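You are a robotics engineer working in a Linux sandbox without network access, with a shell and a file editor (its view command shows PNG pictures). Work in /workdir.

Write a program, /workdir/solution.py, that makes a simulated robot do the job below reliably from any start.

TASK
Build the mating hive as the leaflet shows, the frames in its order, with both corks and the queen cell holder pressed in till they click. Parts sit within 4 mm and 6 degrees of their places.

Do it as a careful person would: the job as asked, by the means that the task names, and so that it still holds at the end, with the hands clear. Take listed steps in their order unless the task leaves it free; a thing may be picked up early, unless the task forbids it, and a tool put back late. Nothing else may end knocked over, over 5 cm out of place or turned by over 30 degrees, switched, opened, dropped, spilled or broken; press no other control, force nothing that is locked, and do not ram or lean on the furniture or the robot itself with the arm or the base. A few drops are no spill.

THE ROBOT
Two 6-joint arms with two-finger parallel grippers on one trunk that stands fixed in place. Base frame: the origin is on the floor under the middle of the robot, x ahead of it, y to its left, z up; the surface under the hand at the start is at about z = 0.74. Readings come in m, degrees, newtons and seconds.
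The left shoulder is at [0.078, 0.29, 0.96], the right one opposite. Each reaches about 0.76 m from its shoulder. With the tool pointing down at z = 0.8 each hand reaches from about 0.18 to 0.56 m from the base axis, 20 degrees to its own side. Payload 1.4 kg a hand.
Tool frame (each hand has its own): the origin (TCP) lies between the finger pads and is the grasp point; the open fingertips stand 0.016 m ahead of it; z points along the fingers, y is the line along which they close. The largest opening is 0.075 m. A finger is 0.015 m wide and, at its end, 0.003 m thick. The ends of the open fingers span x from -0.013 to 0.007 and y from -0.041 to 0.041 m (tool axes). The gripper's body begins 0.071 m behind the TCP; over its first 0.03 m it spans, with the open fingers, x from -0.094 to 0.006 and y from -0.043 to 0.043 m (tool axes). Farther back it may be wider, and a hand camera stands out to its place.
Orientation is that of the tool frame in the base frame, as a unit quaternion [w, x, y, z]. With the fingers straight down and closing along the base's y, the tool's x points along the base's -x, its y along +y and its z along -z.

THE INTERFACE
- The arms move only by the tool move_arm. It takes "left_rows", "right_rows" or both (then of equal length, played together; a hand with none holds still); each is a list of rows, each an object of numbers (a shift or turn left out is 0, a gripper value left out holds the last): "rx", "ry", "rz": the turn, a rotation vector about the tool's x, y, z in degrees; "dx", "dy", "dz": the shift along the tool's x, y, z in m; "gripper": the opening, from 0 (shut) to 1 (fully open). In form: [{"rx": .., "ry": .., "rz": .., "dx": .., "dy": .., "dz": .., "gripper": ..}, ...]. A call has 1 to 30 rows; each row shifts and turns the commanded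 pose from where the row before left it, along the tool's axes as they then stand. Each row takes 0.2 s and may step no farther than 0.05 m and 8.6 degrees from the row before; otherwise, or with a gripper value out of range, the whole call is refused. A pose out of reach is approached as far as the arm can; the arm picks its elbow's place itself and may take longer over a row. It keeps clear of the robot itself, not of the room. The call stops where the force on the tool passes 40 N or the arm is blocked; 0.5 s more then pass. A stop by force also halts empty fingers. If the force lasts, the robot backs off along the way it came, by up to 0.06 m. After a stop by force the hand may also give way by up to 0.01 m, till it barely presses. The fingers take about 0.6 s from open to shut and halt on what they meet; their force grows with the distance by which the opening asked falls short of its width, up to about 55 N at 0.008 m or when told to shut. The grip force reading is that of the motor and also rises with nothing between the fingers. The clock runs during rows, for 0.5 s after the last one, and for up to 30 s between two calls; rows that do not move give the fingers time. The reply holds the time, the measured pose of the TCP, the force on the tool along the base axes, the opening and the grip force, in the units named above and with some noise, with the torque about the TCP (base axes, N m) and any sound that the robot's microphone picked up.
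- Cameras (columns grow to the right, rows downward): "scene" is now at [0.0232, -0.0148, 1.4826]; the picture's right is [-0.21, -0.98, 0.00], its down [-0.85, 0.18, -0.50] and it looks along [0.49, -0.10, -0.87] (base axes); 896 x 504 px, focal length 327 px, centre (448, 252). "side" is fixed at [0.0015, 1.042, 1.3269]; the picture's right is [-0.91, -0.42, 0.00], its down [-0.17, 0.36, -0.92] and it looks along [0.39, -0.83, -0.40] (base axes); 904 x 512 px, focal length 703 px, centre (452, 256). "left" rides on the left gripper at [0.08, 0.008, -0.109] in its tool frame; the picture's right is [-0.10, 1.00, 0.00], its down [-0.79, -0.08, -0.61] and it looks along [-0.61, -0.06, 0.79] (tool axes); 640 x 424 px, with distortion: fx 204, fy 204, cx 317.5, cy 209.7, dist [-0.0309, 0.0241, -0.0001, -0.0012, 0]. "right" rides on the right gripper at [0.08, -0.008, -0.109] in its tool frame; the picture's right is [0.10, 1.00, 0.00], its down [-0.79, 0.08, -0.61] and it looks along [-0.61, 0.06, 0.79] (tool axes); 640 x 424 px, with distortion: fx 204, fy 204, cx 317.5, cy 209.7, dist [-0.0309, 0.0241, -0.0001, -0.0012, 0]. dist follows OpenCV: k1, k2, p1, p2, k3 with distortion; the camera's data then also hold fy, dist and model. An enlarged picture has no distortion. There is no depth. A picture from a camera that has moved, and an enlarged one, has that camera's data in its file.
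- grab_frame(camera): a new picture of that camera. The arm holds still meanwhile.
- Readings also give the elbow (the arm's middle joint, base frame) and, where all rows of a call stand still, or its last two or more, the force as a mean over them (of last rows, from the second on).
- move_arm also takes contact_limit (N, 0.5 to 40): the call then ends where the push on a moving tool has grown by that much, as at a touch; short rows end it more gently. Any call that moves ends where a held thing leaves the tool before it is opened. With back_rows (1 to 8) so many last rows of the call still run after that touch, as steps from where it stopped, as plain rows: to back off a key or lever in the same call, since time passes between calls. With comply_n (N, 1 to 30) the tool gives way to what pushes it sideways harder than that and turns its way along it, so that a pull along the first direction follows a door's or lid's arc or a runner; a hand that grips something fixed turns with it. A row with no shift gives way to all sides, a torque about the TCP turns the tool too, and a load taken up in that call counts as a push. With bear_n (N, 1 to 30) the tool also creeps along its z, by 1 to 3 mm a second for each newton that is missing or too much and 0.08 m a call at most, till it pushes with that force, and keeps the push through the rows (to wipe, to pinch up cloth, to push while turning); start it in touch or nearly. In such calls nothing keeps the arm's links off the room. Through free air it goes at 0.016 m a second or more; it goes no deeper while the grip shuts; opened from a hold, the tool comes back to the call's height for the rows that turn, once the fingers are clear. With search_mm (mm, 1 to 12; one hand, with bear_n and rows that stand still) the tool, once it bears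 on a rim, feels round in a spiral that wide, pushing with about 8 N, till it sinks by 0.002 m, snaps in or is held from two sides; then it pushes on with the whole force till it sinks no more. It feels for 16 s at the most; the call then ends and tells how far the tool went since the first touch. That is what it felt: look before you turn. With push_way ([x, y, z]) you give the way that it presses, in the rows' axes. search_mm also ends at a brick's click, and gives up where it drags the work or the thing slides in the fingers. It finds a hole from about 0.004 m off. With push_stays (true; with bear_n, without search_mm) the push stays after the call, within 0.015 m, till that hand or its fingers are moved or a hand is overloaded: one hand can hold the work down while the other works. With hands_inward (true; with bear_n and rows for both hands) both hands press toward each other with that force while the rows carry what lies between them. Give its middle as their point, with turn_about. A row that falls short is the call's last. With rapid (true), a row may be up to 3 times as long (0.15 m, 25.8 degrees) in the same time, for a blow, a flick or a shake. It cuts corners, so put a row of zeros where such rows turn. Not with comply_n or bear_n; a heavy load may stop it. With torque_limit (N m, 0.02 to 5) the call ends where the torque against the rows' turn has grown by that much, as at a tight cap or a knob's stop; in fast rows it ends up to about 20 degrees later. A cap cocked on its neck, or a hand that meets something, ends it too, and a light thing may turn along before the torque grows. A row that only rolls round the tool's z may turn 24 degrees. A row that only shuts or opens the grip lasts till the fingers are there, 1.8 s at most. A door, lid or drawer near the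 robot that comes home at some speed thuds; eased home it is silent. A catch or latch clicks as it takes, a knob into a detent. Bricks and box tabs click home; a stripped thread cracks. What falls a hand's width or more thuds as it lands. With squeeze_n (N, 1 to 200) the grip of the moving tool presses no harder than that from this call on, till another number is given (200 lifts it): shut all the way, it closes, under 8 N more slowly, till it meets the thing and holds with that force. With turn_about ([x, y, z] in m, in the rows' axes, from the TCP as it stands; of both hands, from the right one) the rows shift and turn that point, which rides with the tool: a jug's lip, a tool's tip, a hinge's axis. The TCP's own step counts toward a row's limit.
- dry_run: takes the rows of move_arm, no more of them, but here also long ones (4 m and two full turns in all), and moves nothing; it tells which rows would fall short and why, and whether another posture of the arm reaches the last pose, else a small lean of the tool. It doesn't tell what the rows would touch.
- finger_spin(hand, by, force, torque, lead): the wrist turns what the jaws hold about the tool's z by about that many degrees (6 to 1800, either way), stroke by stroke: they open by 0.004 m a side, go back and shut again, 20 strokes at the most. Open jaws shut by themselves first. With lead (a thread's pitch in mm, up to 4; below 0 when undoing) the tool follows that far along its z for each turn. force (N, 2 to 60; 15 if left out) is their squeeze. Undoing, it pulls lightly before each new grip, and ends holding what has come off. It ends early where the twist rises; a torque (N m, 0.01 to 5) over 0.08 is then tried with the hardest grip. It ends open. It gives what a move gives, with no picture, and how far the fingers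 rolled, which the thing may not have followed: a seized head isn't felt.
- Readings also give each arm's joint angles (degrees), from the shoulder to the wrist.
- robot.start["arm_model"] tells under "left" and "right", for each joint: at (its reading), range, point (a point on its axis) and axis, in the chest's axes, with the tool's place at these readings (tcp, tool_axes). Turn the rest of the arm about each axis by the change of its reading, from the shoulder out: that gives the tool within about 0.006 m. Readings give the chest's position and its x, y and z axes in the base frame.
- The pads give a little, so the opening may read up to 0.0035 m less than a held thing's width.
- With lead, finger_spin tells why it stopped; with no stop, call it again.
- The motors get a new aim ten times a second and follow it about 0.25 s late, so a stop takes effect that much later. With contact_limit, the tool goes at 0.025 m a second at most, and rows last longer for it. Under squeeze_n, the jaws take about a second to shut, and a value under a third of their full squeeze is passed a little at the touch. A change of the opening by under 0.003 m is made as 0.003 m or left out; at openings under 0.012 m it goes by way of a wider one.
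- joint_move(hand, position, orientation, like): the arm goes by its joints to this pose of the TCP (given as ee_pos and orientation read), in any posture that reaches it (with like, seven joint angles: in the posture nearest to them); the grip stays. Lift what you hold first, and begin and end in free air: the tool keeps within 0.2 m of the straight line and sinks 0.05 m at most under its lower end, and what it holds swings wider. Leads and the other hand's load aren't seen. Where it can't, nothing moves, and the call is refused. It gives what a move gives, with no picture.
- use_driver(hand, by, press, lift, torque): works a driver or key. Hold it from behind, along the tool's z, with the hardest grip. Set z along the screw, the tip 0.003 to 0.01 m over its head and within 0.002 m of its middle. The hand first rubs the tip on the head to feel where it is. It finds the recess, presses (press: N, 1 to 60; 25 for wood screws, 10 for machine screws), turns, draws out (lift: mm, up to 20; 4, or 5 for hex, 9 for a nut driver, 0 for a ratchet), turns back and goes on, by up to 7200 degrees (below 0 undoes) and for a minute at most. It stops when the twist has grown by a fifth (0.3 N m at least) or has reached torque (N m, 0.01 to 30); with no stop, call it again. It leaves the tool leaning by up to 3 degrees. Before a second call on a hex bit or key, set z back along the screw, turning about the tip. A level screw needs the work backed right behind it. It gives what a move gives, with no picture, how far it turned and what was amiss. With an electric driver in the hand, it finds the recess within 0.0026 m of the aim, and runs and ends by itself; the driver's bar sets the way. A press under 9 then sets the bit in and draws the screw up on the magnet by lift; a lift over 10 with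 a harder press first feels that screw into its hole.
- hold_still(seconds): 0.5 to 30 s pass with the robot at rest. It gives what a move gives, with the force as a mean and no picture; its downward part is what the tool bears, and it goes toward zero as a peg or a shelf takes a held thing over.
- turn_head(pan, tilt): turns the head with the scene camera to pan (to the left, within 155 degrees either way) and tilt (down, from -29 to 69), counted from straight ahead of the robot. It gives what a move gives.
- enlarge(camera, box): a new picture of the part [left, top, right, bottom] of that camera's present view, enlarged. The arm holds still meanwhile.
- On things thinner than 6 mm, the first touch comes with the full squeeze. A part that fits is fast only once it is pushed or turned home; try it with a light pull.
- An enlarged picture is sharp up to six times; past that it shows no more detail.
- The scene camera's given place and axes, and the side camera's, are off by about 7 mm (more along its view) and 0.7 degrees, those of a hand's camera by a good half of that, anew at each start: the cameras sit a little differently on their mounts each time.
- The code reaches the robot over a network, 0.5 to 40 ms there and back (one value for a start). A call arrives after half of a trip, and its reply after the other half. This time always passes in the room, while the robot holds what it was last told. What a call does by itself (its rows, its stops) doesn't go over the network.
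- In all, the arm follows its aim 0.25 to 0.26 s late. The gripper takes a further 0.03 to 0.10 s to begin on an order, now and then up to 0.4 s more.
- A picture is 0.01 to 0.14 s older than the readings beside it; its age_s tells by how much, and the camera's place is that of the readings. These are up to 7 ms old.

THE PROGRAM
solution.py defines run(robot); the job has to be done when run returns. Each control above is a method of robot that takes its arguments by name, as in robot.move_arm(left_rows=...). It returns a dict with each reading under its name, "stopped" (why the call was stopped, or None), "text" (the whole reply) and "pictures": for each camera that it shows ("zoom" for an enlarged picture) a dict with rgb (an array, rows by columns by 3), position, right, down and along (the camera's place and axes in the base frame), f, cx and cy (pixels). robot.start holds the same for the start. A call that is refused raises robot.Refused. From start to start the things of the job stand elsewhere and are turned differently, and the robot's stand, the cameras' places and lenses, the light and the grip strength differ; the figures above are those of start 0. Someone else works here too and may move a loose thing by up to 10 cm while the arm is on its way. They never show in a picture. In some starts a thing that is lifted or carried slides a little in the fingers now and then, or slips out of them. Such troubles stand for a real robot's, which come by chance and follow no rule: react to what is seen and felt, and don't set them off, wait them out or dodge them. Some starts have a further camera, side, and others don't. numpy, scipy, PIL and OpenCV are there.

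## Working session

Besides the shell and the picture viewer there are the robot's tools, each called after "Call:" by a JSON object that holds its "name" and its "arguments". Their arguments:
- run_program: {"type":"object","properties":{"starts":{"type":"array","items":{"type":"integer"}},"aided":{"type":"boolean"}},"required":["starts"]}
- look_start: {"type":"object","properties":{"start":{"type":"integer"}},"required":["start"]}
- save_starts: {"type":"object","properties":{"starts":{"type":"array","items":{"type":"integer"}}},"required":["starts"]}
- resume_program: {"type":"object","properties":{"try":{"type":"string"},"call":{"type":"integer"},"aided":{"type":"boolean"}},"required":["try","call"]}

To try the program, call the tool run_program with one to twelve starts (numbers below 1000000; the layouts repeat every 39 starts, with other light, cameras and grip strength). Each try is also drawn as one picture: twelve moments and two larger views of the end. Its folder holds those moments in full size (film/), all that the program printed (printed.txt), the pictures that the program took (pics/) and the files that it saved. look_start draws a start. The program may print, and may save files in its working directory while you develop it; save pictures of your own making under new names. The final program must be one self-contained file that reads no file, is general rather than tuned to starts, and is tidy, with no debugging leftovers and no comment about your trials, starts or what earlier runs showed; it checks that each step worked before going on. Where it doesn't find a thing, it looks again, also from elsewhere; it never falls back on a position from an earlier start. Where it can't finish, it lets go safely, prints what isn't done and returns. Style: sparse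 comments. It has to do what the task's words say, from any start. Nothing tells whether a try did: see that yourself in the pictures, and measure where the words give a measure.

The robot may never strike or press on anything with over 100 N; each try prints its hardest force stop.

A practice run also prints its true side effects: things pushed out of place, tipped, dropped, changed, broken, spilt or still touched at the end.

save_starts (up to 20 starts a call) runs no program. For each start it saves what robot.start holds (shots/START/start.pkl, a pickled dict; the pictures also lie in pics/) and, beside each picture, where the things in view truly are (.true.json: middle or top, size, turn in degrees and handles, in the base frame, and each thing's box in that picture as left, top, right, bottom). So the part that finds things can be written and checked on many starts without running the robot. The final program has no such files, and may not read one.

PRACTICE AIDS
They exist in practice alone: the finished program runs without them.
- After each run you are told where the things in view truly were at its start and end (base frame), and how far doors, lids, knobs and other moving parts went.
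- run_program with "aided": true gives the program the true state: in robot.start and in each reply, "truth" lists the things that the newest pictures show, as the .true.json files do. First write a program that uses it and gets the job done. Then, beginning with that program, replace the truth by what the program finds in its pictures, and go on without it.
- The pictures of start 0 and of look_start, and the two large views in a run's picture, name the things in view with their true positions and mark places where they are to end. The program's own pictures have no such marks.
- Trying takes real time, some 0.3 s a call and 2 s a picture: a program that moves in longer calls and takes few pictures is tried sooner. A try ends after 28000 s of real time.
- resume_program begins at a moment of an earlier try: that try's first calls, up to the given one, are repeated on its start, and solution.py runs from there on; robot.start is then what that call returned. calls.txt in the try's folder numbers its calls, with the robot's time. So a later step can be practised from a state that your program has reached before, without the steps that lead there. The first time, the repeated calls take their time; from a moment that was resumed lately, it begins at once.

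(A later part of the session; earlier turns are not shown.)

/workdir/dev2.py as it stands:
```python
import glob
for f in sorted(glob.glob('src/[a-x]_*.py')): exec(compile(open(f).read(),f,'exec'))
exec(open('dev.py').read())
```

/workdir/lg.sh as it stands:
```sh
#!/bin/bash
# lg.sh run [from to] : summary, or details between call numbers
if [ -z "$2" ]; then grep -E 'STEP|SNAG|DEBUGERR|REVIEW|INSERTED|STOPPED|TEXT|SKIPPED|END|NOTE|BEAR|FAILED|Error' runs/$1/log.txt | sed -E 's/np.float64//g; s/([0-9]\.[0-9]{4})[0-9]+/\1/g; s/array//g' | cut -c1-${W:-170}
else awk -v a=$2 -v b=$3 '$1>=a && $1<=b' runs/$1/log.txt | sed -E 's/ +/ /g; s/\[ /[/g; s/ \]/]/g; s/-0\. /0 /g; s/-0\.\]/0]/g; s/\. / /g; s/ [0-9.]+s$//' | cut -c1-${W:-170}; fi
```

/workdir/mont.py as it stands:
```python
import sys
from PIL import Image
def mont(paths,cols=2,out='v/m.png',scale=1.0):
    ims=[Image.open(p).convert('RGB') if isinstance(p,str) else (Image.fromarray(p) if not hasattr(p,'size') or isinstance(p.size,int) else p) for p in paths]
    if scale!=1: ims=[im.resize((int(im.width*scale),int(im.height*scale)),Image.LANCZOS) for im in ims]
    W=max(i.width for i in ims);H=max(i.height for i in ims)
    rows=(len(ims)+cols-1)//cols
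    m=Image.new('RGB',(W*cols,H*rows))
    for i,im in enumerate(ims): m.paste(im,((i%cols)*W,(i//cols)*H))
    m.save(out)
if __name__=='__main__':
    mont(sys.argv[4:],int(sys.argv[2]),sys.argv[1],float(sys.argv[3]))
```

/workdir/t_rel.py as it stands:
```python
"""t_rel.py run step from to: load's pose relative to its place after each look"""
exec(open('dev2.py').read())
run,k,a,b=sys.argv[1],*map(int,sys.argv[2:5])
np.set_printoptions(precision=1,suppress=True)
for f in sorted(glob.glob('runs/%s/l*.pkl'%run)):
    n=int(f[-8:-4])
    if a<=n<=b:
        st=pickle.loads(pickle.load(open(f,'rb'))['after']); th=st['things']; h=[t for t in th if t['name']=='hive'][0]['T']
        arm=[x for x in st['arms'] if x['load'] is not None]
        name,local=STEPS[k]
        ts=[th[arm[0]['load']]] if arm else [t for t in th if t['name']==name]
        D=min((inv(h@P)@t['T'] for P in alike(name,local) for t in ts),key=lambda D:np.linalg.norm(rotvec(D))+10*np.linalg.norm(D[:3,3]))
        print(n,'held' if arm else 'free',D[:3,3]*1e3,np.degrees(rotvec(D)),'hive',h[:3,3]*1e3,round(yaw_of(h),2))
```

```bash
cd /workdir && for s in 0 1 12; do echo "== $s"; W=190 ./lg.sh 016_start$s | grep -v '^ *[0-9]* INSERTED' | head -70; done
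```

```text
== 0
  13 NOTE search [('tray', ([ 374.8, -146.7,  756.1]), ([ 0., -0.,  1.]), np.True_), ('holder', ([318.3,  -2.7, 749.7]), ([ 1. , -0. ,  0.2]), np.True_), ('cork', ([ 293.3, -285.5,  750.1]),
  33 NOTE prepare
  33 NOTE scan 
  33 STEP 0 side wall real 223s clock 94
  52 NOTE hand_over left 
  93 STEP 1 side wall real 462s clock 225
 126 STEP 2 vent wall real 568s clock 295
 138 SNAG the fingers do not get round the vent wall ['step', 'advance', 'pick', 'take', 'close_on']
 149 NOTE search [] missing []
 149 REVIEW missing [] []
 162 SNAG the fingers do not get round the vent wall ['step', 'advance', 'pick', 'take', 'close_on']
 173 NOTE search [] missing []
 173 REVIEW missing [] []
 187 NOTE set_down left 
 211 SNAG the fingers do not get round the vent wall ['step', 'advance', 'pick', 'take', 'close_on']
 222 NOTE search [('vent wall', ([ 317.8, -101.7,  785.9]), ([0., 0., 1.]), np.True_)] missing []
 222 REVIEW missing [] [('vent wall', ([ 317.8, -101.7,  785.9]))]
 262 STEP 3 entrance wall real 1077s clock 575
 273 NOTE set_down left 
 316 STEP 4 vent slide real 1303s clock 704
 326 NOTE hand_over right 
 363 SNAG the vent slide does not sit at its place ['run', 'step', 'advance', 'insert', 'confirm']
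 374 NOTE search [('vent slide', ([537.4,  27.8, 754.3]), ([-0. ,  1. , -0.1]), np.True_)] missing []
 374 REVIEW missing [] [('vent slide', ([537.4,  27.8, 754.3]))]
 389 NOTE hand_over left 
 412 NOTE hand_over right 
 445 SNAG the vent slide does not sit at its place ['run', 'step', 'advance', 'insert', 'confirm']
 456 NOTE search [('vent slide', ([533. ,  27. , 754.4]), ([-0. ,  1. , -0.1]), np.True_)] missing []
 456 REVIEW missing [] [('vent slide', ([533. ,  27. , 754.4]))]
 467 NOTE hand_over left 
 485 NOTE hand_over right 
 516 SNAG the vent slide does not sit at its place ['run', 'step', 'advance', 'insert', 'confirm']
 527 NOTE search [('vent slide', ([540.4,  26.1, 753.9]), ([-0. ,  1. , -0.1]), np.False_)] missing []
 527 REVIEW missing [] [('vent slide', ([540.4,  26.1, 753.9]))]
 527 NOTE scan  ['vent slide']
 531 NOTE search [('vent slide', ([539.6,  27.1, 754.9]), ([0. , 1. , 0.1]), np.True_)] missing []
 531 NOTE fetch vent slide  [539.6  27.1 754.9]
 551 NOTE scan  ['vent slide']
 553 NOTE search [('vent slide', ([ 309.3, -116.8,  745.5]), ([-0. ,  0.9,  0.4]), np.False_)] missing []
 553 NOTE scan  ['vent slide']
 558 NOTE search [('vent slide', ([ 309.9, -117.4,  745.5]), ([-0. ,  0.9,  0.4]), np.True_)] missing []
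 568 NOTE hand_over right 
 600 SNAG the vent slide does not sit at its place ['run', 'step', 'advance', 'insert', 'confirm']
 612 NOTE search [('vent slide', ([546. ,  27.2, 745.8]), ([0. , 1. , 0.1]), np.True_)] missing []
 612 REVIEW missing [] [('vent slide', ([546. ,  27.2, 745.8]))]
 612 NOTE fetch vent slide  [546.   27.2 745.8]
 617 NOTE fetch vent slide  [540.3  29.6 754.6]
 634 NOTE scan  ['vent slide']
 640 NOTE search [('vent slide', ([ 310.3, -110.9,  746. ]), ([-0. ,  0.9,  0.4]), np.True_)] missing []
 650 NOTE hand_over right 
 682 SNAG the vent slide does not sit at its place ['run', 'step', 'advance', 'insert', 'confirm']
 694 NOTE search [('vent slide', ([527.7,  41.4, 745.5]), ([-0. ,  0.9,  0.4]), np.True_)] missing []
 694 REVIEW missing [] [('vent slide', ([527.7,  41.4, 745.5]))]
 705 NOTE hand_over left 
 726 NOTE hand_over right 
 760 SNAG the vent slide does not sit at its place ['run', 'step', 'advance', 'insert', 'confirm']
 772 NOTE search [('vent slide', ([543.5,  29.2, 746.5]), ([0. , 1. , 0.1]), np.True_)] missing []
 772 REVIEW missing [] [('vent slide', ([543.5,  29.2, 746.5]))]
 772 NOTE fetch vent slide  [543.5  29.2 746.5]
 779 NOTE fetch vent slide  [538.1  29.5 752.5]
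 799 NOTE scan  ['vent slide']
 801 NOTE search [('vent slide', ([ 326.3, -176.7,  745.5]), ([-0. ,  0.9,  0.4]), np.True_)] missing []
 816 NOTE hand_over right 
 846 SNAG the vent slide does not sit at its place ['run', 'step', 'advance', 'insert', 'confirm']
 858 NOTE search [('vent slide', ([545.4,  25.9, 745.3]), ([0. , 1. , 0.2]), np.False_)] missing []
 858 REVIEW missing [] [('vent slide', ([545.4,  25.9, 745.3]))]
 858 NOTE scan  ['vent slide']
 862 NOTE search [('vent slide', ([538.7,  26. , 755.2]), ([-0.1,  1. , -0.1]), np.True_)] missing []
 875 NOTE hand_over left 
 896 NOTE hand_over right 
== 1
  13 NOTE search [('tray', ([ 273.4, -192.5,  755.9]), ([ 0., -0.,  1.]), np.True_), ('cork', ([ 328.3, -278.8,  750.3]), ([ 0., -0.,  1.]), np.True_), ('entrance slide', ([212.6, -87.8, 745
  33 NOTE prepare
  33 NOTE scan 
  33 NOTE fetch cork  [ 562.7 -113.4  750.7]
  50 NOTE scan  ['cork']
  52 NOTE search [('cork', ([ 321.6, -446.1,  750.1]), ([-0.,  0.,  1.]), np.True_)] missing []
  52 NOTE shove holder   [182.9 234.2 750.1]
  52 NOTE slide None inf None False
  52 STEP 0 side wall real 338s clock 144
  88 STEP 1 side wall real 491s clock 237
 123 STEP 2 vent wall real 630s clock 319
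 131 SNAG the vent wall is not where it was ['run', 'step', 'advance', 'sight', 'see_part']
 143 NOTE search [] missing []
 143 REVIEW missing [] [('vent slide', ([ 326.7, -105.3,  755.8]))]
 182 SNAG the vent wall does not go in ['<module>', 'run', 'step', 'advance', 'insert']
 192 SNAG the vent wall has slid in the fingers ['step', 'advance', 'insert', 'see', 'see_load']
 218 SNAG the vent wall does not go in ['<module>', 'run', 'step', 'advance', 'insert']
 237 SNAG the vent wall has slid in the fingers ['step', 'advance', 'insert', 'see', 'see_load']
 239 NOTE set_down right 
 282 SNAG the vent wall does not sit at its place ['run', 'step', 'advance', 'insert', 'confirm']
 293 NOTE search [] missing []
 293 REVIEW missing [] []
 297 SNAG the vent wall is not where it was ['run', 'step', 'advance', 'sight', 'see_part']
 308 NOTE search [] missing ['vent wall']
 308 REVIEW missing ['vent wall'] [('feeder', ([284.5, 309.7, 780.4]))]
 308 NOTE scan  ['vent wall']
 312 NOTE search [] missing ['vent wall']
 315 NOTE search [] missing ['vent wall']
 319 NOTE search [] missing ['vent wall']
 324 NOTE search [] missing ['vent wall']
 326 NOTE search [] missing ['vent wall']
 328 NOTE search [] missing ['vent wall']
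 332 NOTE search [] missing ['vent wall']
 335 NOTE search [] missing ['vent wall']
 340 NOTE search [] missing ['vent wall']
 343 NOTE search [] missing ['vent wall']
 343 SNAG the vent wall is not to be seen ['_run_module_as_main', '_run_code', '<module>', 'run', 'step']
 343 SNAG the vent wall is not to be seen ['_run_module_as_main', '_run_code', '<module>', 'run']
 343 FAILED Traceback (most recent call last):
 343 NOTE finish
 346 END real 1919s [('roof', ([ 533. , -566.8,  776. ])), ('hive', ([ 438.4, -193.5,  803.9]))]
== 12
  12 NOTE search [('tray', ([ 274. , -148.9,  756.1]), ([0., 0., 1.]), np.True_), ('cork', ([ 202.2, -127.2,  750.2]), ([ 0., -0.,  1.]), np.True_), ('entrance slide', ([334.6, -98.1, 745.9]
  32 NOTE prepare
  32 NOTE scan 
  32 NOTE fetch vent slide  [ 199.7 -226.9  745.5]
  42 TEXT left hand out of reach, approached as far as the arm can: row 5 (row 5: the arm would meet the robot's body; short by 0.006 m and 0.0 degrees)
  47 SNAG the fingers do not get round the vent slide ['sort_out', '<genexpr>', 'free', 'fetch', 'close_on']
  59 NOTE search [] missing []
  59 REVIEW missing [] []
  59 NOTE prepare
  59 NOTE scan 
  59 NOTE fetch vent slide  [ 199.2 -227.4  744.5]
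  67 TEXT left hand out of reach, approached as far as the arm can: row 3 (row 3: the arm would meet the robot's body; short by 0.005 m and 0.0 degrees)
  72 SNAG the fingers do not get round the vent slide ['sort_out', '<genexpr>', 'free', 'fetch', 'close_on']
  77 TEXT left hand out of reach, approached as far as the arm can: row 18 (row 18: joint 4 at its end (1 is at the shoulder); short by 0.016 m and 3.0 degrees)
  85 NOTE search [] missing []
  85 REVIEW missing [] []
  85 NOTE prepare
  85 NOTE scan 
  85 NOTE fetch vent slide  [ 199.2 -227.4  744.6]
  91 TEXT left hand out of reach, approached as far as the arm can: row 8 (row 8: the arm would meet the robot's body; short by 0.005 m and 1.0 degrees)
  93 TEXT left hand out of reach, approached as far as the arm can: row 4 (row 4: the arm would meet the robot's body; short by 0.004 m and 1.0 degrees)
  95 TEXT left hand out of reach, approached as far as the arm can: row 1 (row 1: the arm would meet the robot's body; short by 0.007 m and 0.0 degrees)
 100 SNAG the fingers do not get round the vent slide ['sort_out', '<genexpr>', 'free', 'fetch', 'close_on']
 105 TEXT left hand out of reach, approached as far as the arm can: row 3 (row 3: joint 4 at its end (1 is at the shoulder); short by 0.023 m and 3.0 degrees)
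 113 NOTE search [] missing []
 113 REVIEW missing [] []
 113 NOTE prepare
 113 NOTE scan 
 113 NOTE fetch vent slide  [ 198.6 -226.3  744.2]
 119 TEXT left hand out of reach, approached as far as the arm can: row 6 (row 6: the arm would meet the robot's body; short by 0.017 m and 1.0 degrees)
 121 TEXT left hand out of reach, approached as far as the arm can: row 1 (row 1: the arm would meet the robot's body; short by 0.006 m and 0.0 degrees)
 122 TEXT left hand out of reach, approached as far as the arm can: row 1 (row 1: the arm would meet the robot's body; short by 0.003 m and 0.0 degrees)
 124 TEXT left hand out of reach, approached as far as the arm can: row 1 (row 1: the arm would meet the robot's body; short by 0.007 m and 0.0 degrees)
 129 SNAG the fingers do not get round the vent slide ['sort_out', '<genexpr>', 'free', 'fetch', 'close_on']
 132 TEXT left hand out of reach, approached as far as the arm can: row 7 (row 7: the arm can't take that pose from this posture; short by 0.029 m and 3.0 degrees)
 133 TEXT left hand out of reach, approached as far as the arm can: row 1 (row 1: the arm can't take that pose from this posture; short by 0.033 m and 3.0 degrees)
 134 TEXT left hand out of reach, approached as far as the arm can: row 1 (row 1: the arm can't take that pose from this posture; short by 0.034 m and 3.0 degrees)
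 143 NOTE search [] missing []
 143 REVIEW missing [] []
 143 NOTE prepare
 143 NOTE scan 
 143 NOTE fetch vent slide  [ 199.1 -227.7  744.5]
 147 TEXT left hand out of reach, approached as far as the arm can: row 22 (row 22: the arm would meet the robot's body; short by 0.006 m and 0.0 degrees)
 148 TEXT left hand out of reach, approached as far as the arm can: row 1 (row 1: the arm would meet the robot's body; short by 0.025 m and 2.0 degrees)
 150 TEXT left hand out of reach, approached as far as the arm can: row 6 (row 6: joint 6 at its end (1 is at the shoulder); short by 0.018 m and 2.0 degrees)
 154 TEXT left hand out of reach, approached as far as the arm can: row 8 (row 8: joint 6 at its end (1 is at the shoulder); short by 0.008 m and 1.0 degrees)
 155 TEXT left hand out of reach, approached as far as the arm can: row 1 (row 1: joint 6 at its end (1 is at the shoulder); short by 0.006 m and 1.0 degrees)
 156 TEXT left hand out of reach, approached as far as the arm can: row 2 (row 2: joint 6 at its end (1 is at the shoulder); short by 0.01 m and 2.0 degrees)
 157 TEXT left hand out of reach, approached as far as the arm can: row 3 (row 3: joint 6 at its end (1 is at the shoulder); short by 0.007 m and 1.0 degrees)
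 164 SNAG the fingers do not get round the vent slide ['sort_out', '<genexpr>', 'free', 'fetch', 'close_on']
 167 TEXT left hand out of reach, approached as far as the arm can: row 5 (row 5: joint 4 at its end (1 is at the shoulder); short by 0.009 m and 1.0 degrees)
 168 TEXT left hand out of reach, approached as far as the arm can: row 2 (row 2: joint 4 at its end (1 is at the shoulder); short by 0.011 m and 2.0 degrees)
 169 TEXT left hand out of reach, approached as far as the arm can: row 2 (row 2: joint 4 at its end (1 is at the shoulder); short by 0.008 m and 1.0 degrees)
 170 TEXT left hand out of reach, approached as far as the arm can: row 10 (row 10: joint 4 at its end (1 is at the shoulder); short by 0.012 m and 1.0 degrees)
 171 TEXT left hand out of reach, approached as far as the arm can: row 1 (row 1: joint 4 at its end (1 is at the shoulder); short by 0.018 m and 1.0 degrees)
 172 TEXT left hand out of reach, approached as far as the arm can: row 1 (row 1: joint 4 at its end (1 is at the shoulder); short by 0.016 m and 2.0 degrees)
 173 TEXT left hand out of reach, approached as far as the arm can: row 2 (row 2: joint 4 at its end (1 is at the shoulder); short by 0.01 m and 1.0 degrees)
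 180 NOTE search [] missing ['feeder']
 180 REVIEW missing ['feeder'] []
 180 NOTE prepare
 180 NOTE scan 
 181 TEXT left hand out of reach, approached as far as the arm can: row 1 (row 1: joint 4 at its end (1 is at the shoulder); short by 0.005 m and 1.0 degrees)
 182 NOTE search [] missing ['feeder']
 183 TEXT left hand out of reach, approached as far as the arm can: row 8 (row 8: the arm would meet the robot's body; short by 0.014 m and 3.0 degrees)
 184 NOTE search [] missing ['feeder']
 185 TEXT left hand out of reach, approached as far as the arm can: row 1 (row 1: the arm would meet the robot's body; short by 0.006 m and 2.0 degrees)
 190 NOTE search [] missing ['feeder']
 193 TEXT left hand out of reach, approached as far as the arm can: row 1 (row 1: the arm would meet the robot's body; short by 0.005 m and 0.0 degrees)
 195 NOTE search [] missing ['feeder']
 198 NOTE search [] missing ['feeder']
```

```bash
cd /workdir && W=200 ./lg.sh 016_start0 316 364; python3 t_rel.py 016_start0 4 345 364
```

```text
 316 look r f514 arm[0.9 0.4 -0.5 0 0.1 0.1] m0.75 | entrance wall 0.70/130 [-1.5 0.2 0.1 -0.1 0.2 0.] T:entr[0 6 0]
 316 INSERTED 
 316 STEP 4 vent slide real 1303s clock 704
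 316 PLAN vent slide right hand over 8.6 [0 -2.8 51.2] x z [0 -0.7 -0.7] S [381.2 -98.5 920.3]
 317 grip r [50.] ->50.0
 318 go r [32 12 133 35 110 91.] qerr [-0.6 -1.3 1.6 -1 -0.3 -0.2] sag [0.7 0.3 0.4 -0.4 0.4 0.3]
 319 look r f513 arm[0.5 1 1.3 0.3 0 0.2] m0.85 | vent slide 0.71/252 [-1.2 2.1 0.3 1.3 0.1 0.9] T:vent[-1 6 2.]
 320 go r [30 13 135 31 110 89.] qerr [0.3 0 0.4 -0.3 0.4 -0.2] sag [0.4 0.2 0 -0.1 -0.1 0.5]
 321 look r f513 arm[0.1 -1.1 -0.1 0 0 -0.2] m0.83 | vent slide 0.73/237 [-0.3 0.4 0 -0.1 0 0.1] T:vent[-1 6 2.]
 322 glide r err [1.1 -0.3 1.4 0 -0.2 -0.5] F [0.2 0 1.5]
 323 look r f513 arm[0 0.9 0.3 -0.1 0.1 0.2] m0.79 | vent slide 0.73/187 [0 -0.4 0.1 -0.3 -0.1 -0.2] T:vent[-1 6 2.]
 324 grip r [38 33 0 0.] ->35.1
 325 glide r err [-0.1 -0.7 -1.3 0 0 0] F [-0.1 0.2 -2.1]
 326 look r f513 arm[-0.1 0.2 -0.2 0.2 -0.1 0] m0.83 | held 0.78/164 [1.2 0 -0.7 0.2 -0.3 0.7] T:vent[0 6 1.]
 326 NOTE hand_over right 
 327 go r [6 12 111 49 41 99.] qerr [-0.1 0.3 -0.6 1.1 0.2 -0.2] sag [0.5 -0.1 0.6 -1.2 -0.3 0.7]
 328 look r f513 arm[0.3 -0.9 -0.2 0 -0.1 0.2] m0.80 | held 0.87/174 [-0.8 -0.3 1.1 -0.9 0 -0.2] T:vent[1 4 2.]
 329 grip l [25.8] ->24.5
 331 go l [37 31 50 72 55 -40.] qerr [-0.2 -0.7 0 0.5 -0.1 0.7] sag [0 -0.1 0.7 -0.5 -0.4 -0.3]
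 332 look l f507 arm[1.7 -1.1 -1.1 0.3 -0.1 0.3] m0.79 | vent slide 0.88/326 [-0.1 -1.6 -2.4 -1.8 -0.2 -0.1] T:vent[0 4 -1.]
 333 go l [39 27 73 51 54 -38.] qerr [0.1 -0.3 1.2 -0.5 -0.4 -0.3] sag [-0.1 0.2 -0.4 -0.1 0 0]
 334 look l f513 arm[-0.1 -0.4 -1.6 0.1 -0.1 -0.1] m0.81 | vent slide 0.74/362 [0.1 -0.1 0.3 -0.4 0 -0.3] T:vent[0 4 -1.]
 335 glide l err [1.9 -1.2 1.4 -0.1 -0.1 0.1] F [2.9 -1.2 1.1]
 336 look l f516 arm[-0.6 -0.3 -0.2 0.1 0.1 0] m0.82 | vent slide 0.78/362 [0.1 0.1 -0.4 -0.1 0 -0.2] T:vent[1 4 -1.]
 337 glide l err [-2.4 0.9 2.3 -0.4 -0.1 -0.3] F [0.9 0.1 1.5]
 338 look l f513 arm[1.5 0.5 -0.5 0 -0.1 0.1] m0.86 | vent slide 0.81/361 [0.1 0 -0.1 1.7 -0.1 0.2] T:vent[1 3 -1.]
 339 glide l err [-0.5 1.5 2.4 -0.7 -0.1 -0.3] F [-3.9 2.6 -1.7]
 340 look l f513 arm[0.1 -0.2 -0.2 -0.1 0 0] m0.83 | vent slide 0.76/363 [0.1 0.2 0 0.4 0.1 -0.1] T:vent[1 3 -1.]
 341 glide l err [-0.4 0.9 2.6 -0.6 -0.4 0] F [-1.6 1.6 -0.5]
 342 look l f513 arm[-0.3 -0.2 -0.3 0 0.1 -0.1] m0.84 | vent slide 0.77/363 [-0.2 -0.2 -0.2 0.1 -0.1 -0.1] T:vent[1 3 -1.]
 343 grip l [15.8 10.8 0 0.] ->12.8
 344 glide r err [0.3 0.1 -0.4 0.2 0 0.1] F [-2.7 -0.1 1.3]
 345 grip r [38 50.] ->50.6
 346 glide r err [1.6 2.1 -2.4 -0.2 0.1 -0.1] F [-0.4 0.1 -2.]
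 348 go r [-110 0 65 85 90 0.] qerr [1.2 0.4 0.1 -1.3 -0.2 1.5] sag [-0.7 -0.4 0.5 0.1 -0.1 -0.8]
 349 look l f513 arm[0.2 0.2 -0.3 0 0 0.] m0.83 | held 0.75/358 [-0.1 -0.1 -0.1 0 0.8 -0.1] T:vent[0 3 -2.]
 351 go l [21 61 37 64 48 -60.] qerr [0 -0.3 0.3 -0.3 0.2 0.3] sag [-0.1 0.1 0.1 0 -0.2 -0.5]
 352 look l f456 arm[-1 -0.8 0.4 0.2 -0.1 -0.1] m0.68 | vent wall 0.38/187 [-1.1 -0.8 0.1 -0.2 0.2 0.] | held 0.75/361 [-0.7 -0.1 0.6 0 0.4 0.] T:vent[-2 6 0.] T:vent[-1 14 -1.]
 353 glide l err [-1.2 0.7 -0.4 -0.2 -0.1 -0.2] F [-3 1.1 -0.1]
 354 look l f511 arm[0.2 0.6 -0.3 0.2 0 0.] m0.67 | vent wall 0.37/177 [0.1 0.1 0.1 0.1 -0.1 0.] | held 0.73/335 [-0.8 0 0.6 -0.1 0.9 -0.2] T:vent[-1 7 0] T:vent[-1 14 -1.]
 355 glide l err [1 -0.4 1.4 0 -0.1 -0.1] F [0.4 -0.7 0.2]
 356 look l f507 arm[0 0.3 0.4 0.1 0 0.] m0.66 | vent wall 0.36/178 [0.1 0 0 0.1 0 0] | held 0.71/335 [0.3 0 -0.1 0 -0.4 0.1] T:vent[-1 6 0.] T:vent[-1 14 0]
 358 look l f514 arm[0.1 -0.3 -0.3 0.1 -0.1 0] m0.70 | vent wall 0.37/164 [0.1 0.1 0 0 0 0] | held 0.81/313 [-0.6 0 0.1 0 0.6 0] T:vent[-2 7 -1.] T:vent[-1 14 0]
 359 glide l err [-1.4 0.8 -1.1 0 0.2 -0.2] F [-4.7 1.3 -0.1]
 360 glide l err [-0.6 0.5 -1.8 -0.1 0 0.1] F [4.8 -1 2.2]
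 361 grip l [15.8 25.8] ->25.9
 362 glide l err [-0.9 1.1 -5 0.3 0.5 0.5] F [1.2 -0.5 -1.4]
 362 before confirm [-2.2 1.1 0.3 -0.2 0.2 -0.1]
 363 look l f513 arm[-0.9 -1.4 -0.5 0.1 0.1 -0.1] m0.48 | vent slide 0.06/307 [-1.1 -0.1 2.3 0.1 0 0] T:vent[-3 -14 43.]
 363 SNAG the vent slide does not sit at its place ['run', 'step', 'advance', 'insert', 'confirm']
 363 RECOVER
 364 grip l [25.9] ->25.9
349 held [157.4 100.9 152.1] [-0.5 -1.2  0.3] hive [ 539.3 -133.1  739.5] -89.68
352 held [ 1.2 -9.3 64.9] [0.3 0.1 0.2] hive [ 539.7 -132.9  739.5] -89.64
354 held [ 1.7 -3.5 39.5] [ 1.1 -0.  -0.5] hive [ 539.5 -133.6  739.5] -89.55
356 held [-0.3 -2.4 42. ] [-0.3 -0.  -0.2] hive [ 539.6 -133.6  739.4] -89.54
358 held [ 1.2 -1.6 28.2] [ 0.5  0.1 -0.1] hive [ 539.5 -133.7  739.4] -89.61
363 free [ 2.7 -0.7  2.6] [ 0.1 -0.1 -0.1] hive [ 539.3 -134.   739.5] -89.64
```

```bash
cd /workdir && W=200 ./lg.sh 016_start0 126 138;  W=200 ./lg.sh 016_start0 173 232
```

```text
 126 look l f403 arm[1.9 1.3 -0.6 0.1 0.2 0.2] m0.74 | side wall 0.78/318 [0.3 0.6 -1.3 0 0.1 0.] T:side[0 6 0]
 126 INSERTED 
 126 STEP 2 vent wall real 568s clock 295
 126 PLAN vent wall left set down 11.2 [39 0 46.5] y z [0.5 0 -0.9] S [327.5 413.1 740.]
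 127 grip l [24.] ->22.7
 129 go l [-3 70 29 84 59 90.] qerr [-0.1 -0.3 0.2 -0.8 0.5 -0.3] sag [-0.1 0.2 0.1 -0.2 -0.4 0.1]
 130 look l f516 arm[-4.1 -1.1 0 -0.1 -0.2 -0.4] m0.71 | vent wall 0.84/327 [0.1 0.2 0 0 0.1 -0.2] T:vent[-4 7 0.]
 131 go l [-2 73 34 77 59 92.] qerr [0 -0.3 0.8 -0.2 -0.1 0.1] sag [-0.1 0.4 -0.7 -0.1 -0.2 0]
 132 look l f513 arm[0.8 0.9 0.3 -0.2 0 0.2] m0.63 | vent wall 0.89/327 [-0.2 0.1 0 0 0.1 0.] T:vent[-4 7 0.]
 133 glide l err [1.7 2.6 7.7 -0.4 -0.6 0.2] F [-0.9 1.7 7.9]
 134 look l f513 arm[0.7 2.2 3.1 -0.2 0 0.3] m0.83 | vent wall 0.95/253 [-0.8 0.2 0 0 0.5 0.2] T:vent[-4 7 0.]
 135 glide l err [2.6 2.9 10.4 -0.7 -0.7 0.2] F [1.6 4.5 10.5]
 136 look l f516 arm[0 0.6 0.5 -0.1 0.1 0.1] m0.82 | vent wall 0.95/259 [-0.2 -1.1 0 -0.1 0.3 0.] T:vent[-4 7 0.]
 137 glide l err [2.4 3.8 10.5 -0.6 -1.1 0.3] F [2.2 4.5 10.3]
 138 look l f513 arm[0 0.2 0.3 0 0 0.] m0.85 | vent wall 0.95/264 [0.1 -0.7 0 0 -0.1 0] T:vent[-4 7 0.]
 138 SNAG the fingers do not get round the vent wall ['step', 'advance', 'pick', 'take', 'close_on']
 138 RECOVER
 173 NOTE search [] missing []
 173 REVIEW missing [] []
 173 PLAN vent wall left set down 13.0 [39.8 0 47.2] y z [0.7 0 -0.7] S [313.5 -103.5 740.]
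 174 grip l [24.] ->22.7
 177 go l [1 72 29 80 44 -85.] qerr [-0.5 -1.7 2.9 -1.5 -0.3 -0.4] sag [0.1 1.4 -1.9 0.7 0.3 0.]
 178 look l f350 arm[-0.9 0.8 0.6 0.4 -0.4 0.1] m0.70 | vent wall 0.75/174 [0.9 -0.5 0 0 -0.7 0.] T:vent[-2 7 0.]
 179 go l [1 71 33 76 44 -84.] qerr [0.1 2.6 -4.7 2.6 0.5 0] sag [0 -1.3 2.8 -2 -0.2 0.]
 180 look l f331 arm[-1.9 -1.6 -0.9 0.1 0.2 -0.1] m0.66 | vent wall 0.69/208 [0.3 1.8 0 0 -0.1 -0.2] T:vent[-2 9 0.]
 181 glide l err [-0.9 1 0 -0.1 -0.4 -0.2] F [1.7 -0.1 0.1]
 182 look l f237 arm[1.2 1.6 0.1 0.1 0 0.2] m0.70 | vent wall 0.79/218 [-0.4 -1.7 0 0 0.2 0.] T:vent[-2 8 0.]
 183 glide l err [-0.4 1.1 -0.8 0 -0.5 0.1] F [5.4 1 -0.8]
 184 look l f235 arm[0.3 -0.1 0 0 -0.1 0] m0.69 | vent wall 0.77/210 [-0.1 -0.3 0 0 -0.2 -0.2] T:vent[-3 8 0.]
 185 grip l [12 7 0 0.] ->9.2
 186 glide l err [-1.6 0.2 -2.6 -0.1 -0.1 -0.1] F [2.3 0.3 -3.1]
 187 look l f235 arm[-0.4 -0.4 -0.5 0.2 0 0] m0.74 | held 0.93/217 [-1 -0.2 0 -0.3 0.5 -0.1] T:vent[-3 7 0.]
 187 NOTE set_down left 
 189 go l [54 37 102 4 69 -19.] qerr [0 -1.4 2.2 -0.7 0 0] sag [-0.1 0.1 0.6 -1.2 -0.2 0.1]
 190 look l f237 arm[-2.3 4.5 -0.3 0.5 0.2 0.1] m0.89 | held 0.91/216 [-0.1 0.1 -0.3 0.1 -0.3 -0.2] T:vent[0 4 1.]
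 191 glide l err [-0.4 0.7 -0.9 0 -0.1 0] F [-1.8 2.5 0.4]
 192 glide l err [1.6 -0.9 4.1 -0.6 -0.4 0.1] F [-0.8 2.7 7.7]
 193 glide l err [0.5 -0.1 0.7 -0.4 0.2 0] F [-0.9 0.1 4.1]
 194 grip l [12 24.] ->24.1
 195 glide l err [2.3 -0.7 -1.3 -0.5 -0.3 0.3] F [1.3 -2.2 -2.]
 196 look l f324 arm[-1.6 0.9 -0.3 0.2 0.1 -0.1] m0.90 | vent wall 0.86/174 [2.2 0.9 0.3 0.5 0.3 0.3] T:vent[0 5 0.]
 196 PLAN vent wall right place 1.6 [-18.8 0 79.2] y z [-0.7 0 -0.7] S [538.8 -8 763.5]
 199 go l [-110 0 65 85 90 0.] qerr [0.1 0.9 -1.1 -0.4 -0.4 -0.2] sag [-0.2 -0.8 1.8 -0.9 0.2 0.3]
 200 grip r [24.] ->22.5
 202 go r [16 7 127 37 42 -78.] qerr [-0.9 0 -0.3 1 -0.3 -0.9] sag [0.5 -0.3 0.6 -0.8 -0.1 0.3]
 203 look r f368 arm[1.5 -2.8 -0.1 -0.3 -0.4 -0.1] m0.80 | vent wall 0.71/219 [-0.7 0.6 -0.1 0 0 -0.7] T:vent[0 5 0.]
 204 go r [18 10 131 27 42 -75.] qerr [0.3 -0.2 0.1 -0.3 -0.1 0.2] sag [0.2 -0.1 0.5 -0.5 0 0.1]
 205 look r f368 arm[-0.1 0 0.1 -0.1 -0.1 0.1] m0.81 | vent wall 0.74/241 [-2 0 0.1 -0.1 -0.1 2.3] T:vent[-2 5 0.] BAD dark frame 0.19/82
 206 glide r err [-1.1 0.6 1.2 0.5 -0.3 0.3] F [0.4 -0.4 1.2]
 207 look r f336 arm[1.1 -1.4 -0.2 -0.1 -0.1 -0.2] m0.87 | vent wall 0.78/220 [-2.2 -0.9 0.1 0 -0.1 2.7] T:vent[-5 4 0.]
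 208 glide r err [0.4 -0.4 -0.5 -0.1 -0.4 -0.4] F [-2 -1.3 1.5]
 209 look r f333 arm[-0.1 0 0 0 -0.1 0.] m0.88 | vent wall 0.78/224 [-1.9 0.3 0 0 -0.1 2.1] T:vent[-7 4 0.]
 210 glide r err [1.2 0.2 -1 0 -0.3 -0.2] F [-2 0 1.1]
 211 look r f332 arm[-0.3 0.5 0 0 0 0.1] m0.89 | vent wall 0.82/215 [-4.9 0.1 0.1 0.5 -1.5 5.5] T:vent[-12 4 0.]
 211 SNAG the fingers do not get round the vent wall ['step', 'advance', 'pick', 'take', 'close_on']
 211 RECOVER
 212 grip r [24.] ->22.5
 213 glide r err [0.1 -0.1 -1.5 -0.1 -0.2 -0.1] F [2.8 0.2 -0.8]
 215 go r [-110 0 65 85 90 0.] qerr [0.4 0.4 -0.3 -0.3 -0.3 0.1] sag [-0.2 -0.5 0.8 -0.3 0.3 0.]
 222 NOTE search [('vent wall', array([317.8, -101.7, 785.9]), array([0., 0., 1.]), np.True_)] missing []
 222 REVIEW missing [] [('vent wall', array([317.8, -101.7, 785.9]))]
 222 PLAN vent wall left place 1.6 [-18.8 0 79.2] y z [-0.7 0 -0.7] S [540.8 -7.4 763.5]
 223 grip l [24.] ->24.1
 226 go l [50 22 111 9 69 -19.] qerr [-0.1 -0.7 1.1 -0.1 0.6 0.7] sag [-0.1 -0.1 0.7 -0.7 -0.4 -0.5]
 227 look l f362 arm[-0.1 4 -0.4 0.4 0 0.3] m0.83 | vent wall 0.71/211 [0.3 -0.5 0.2 0.1 0 -0.1] T:vent[7 6 0.]
 228 go l [51 27 111 3 69 -18.] qerr [0 -0.2 0.4 -0.2 -0.4 -0.5] sag [-0.1 0 0.3 -0.6 0 0.1]
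 229 look l f362 arm[0 0.5 -0.3 0.1 0 0] m0.83 | vent wall 0.75/296 [0.1 0.3 0.2 0 0 -0.2] T:vent[7 6 0.]
 230 glide l err [-1.6 1.6 2.1 -0.1 0 -0.5] F [-2.7 2.7 1.1]
 231 look l f331 arm[0.1 0.6 -0.2 0.1 0.1 0.] m0.81 | vent wall 0.59/287 [-0.8 -0.6 0 0 0.1 -0.8] T:vent[6 5 0.]
 232 glide l err [-0.1 2 1.7 0 0.1 0.2] F [-1.9 1.7 0.8]
```

```bash
cd /workdir && python3 mont.py /tmp/m.png 3 0.75 runs/016_start0/o0{132,134,138,203,207,211}.jpg
```

```text
(no output)
```

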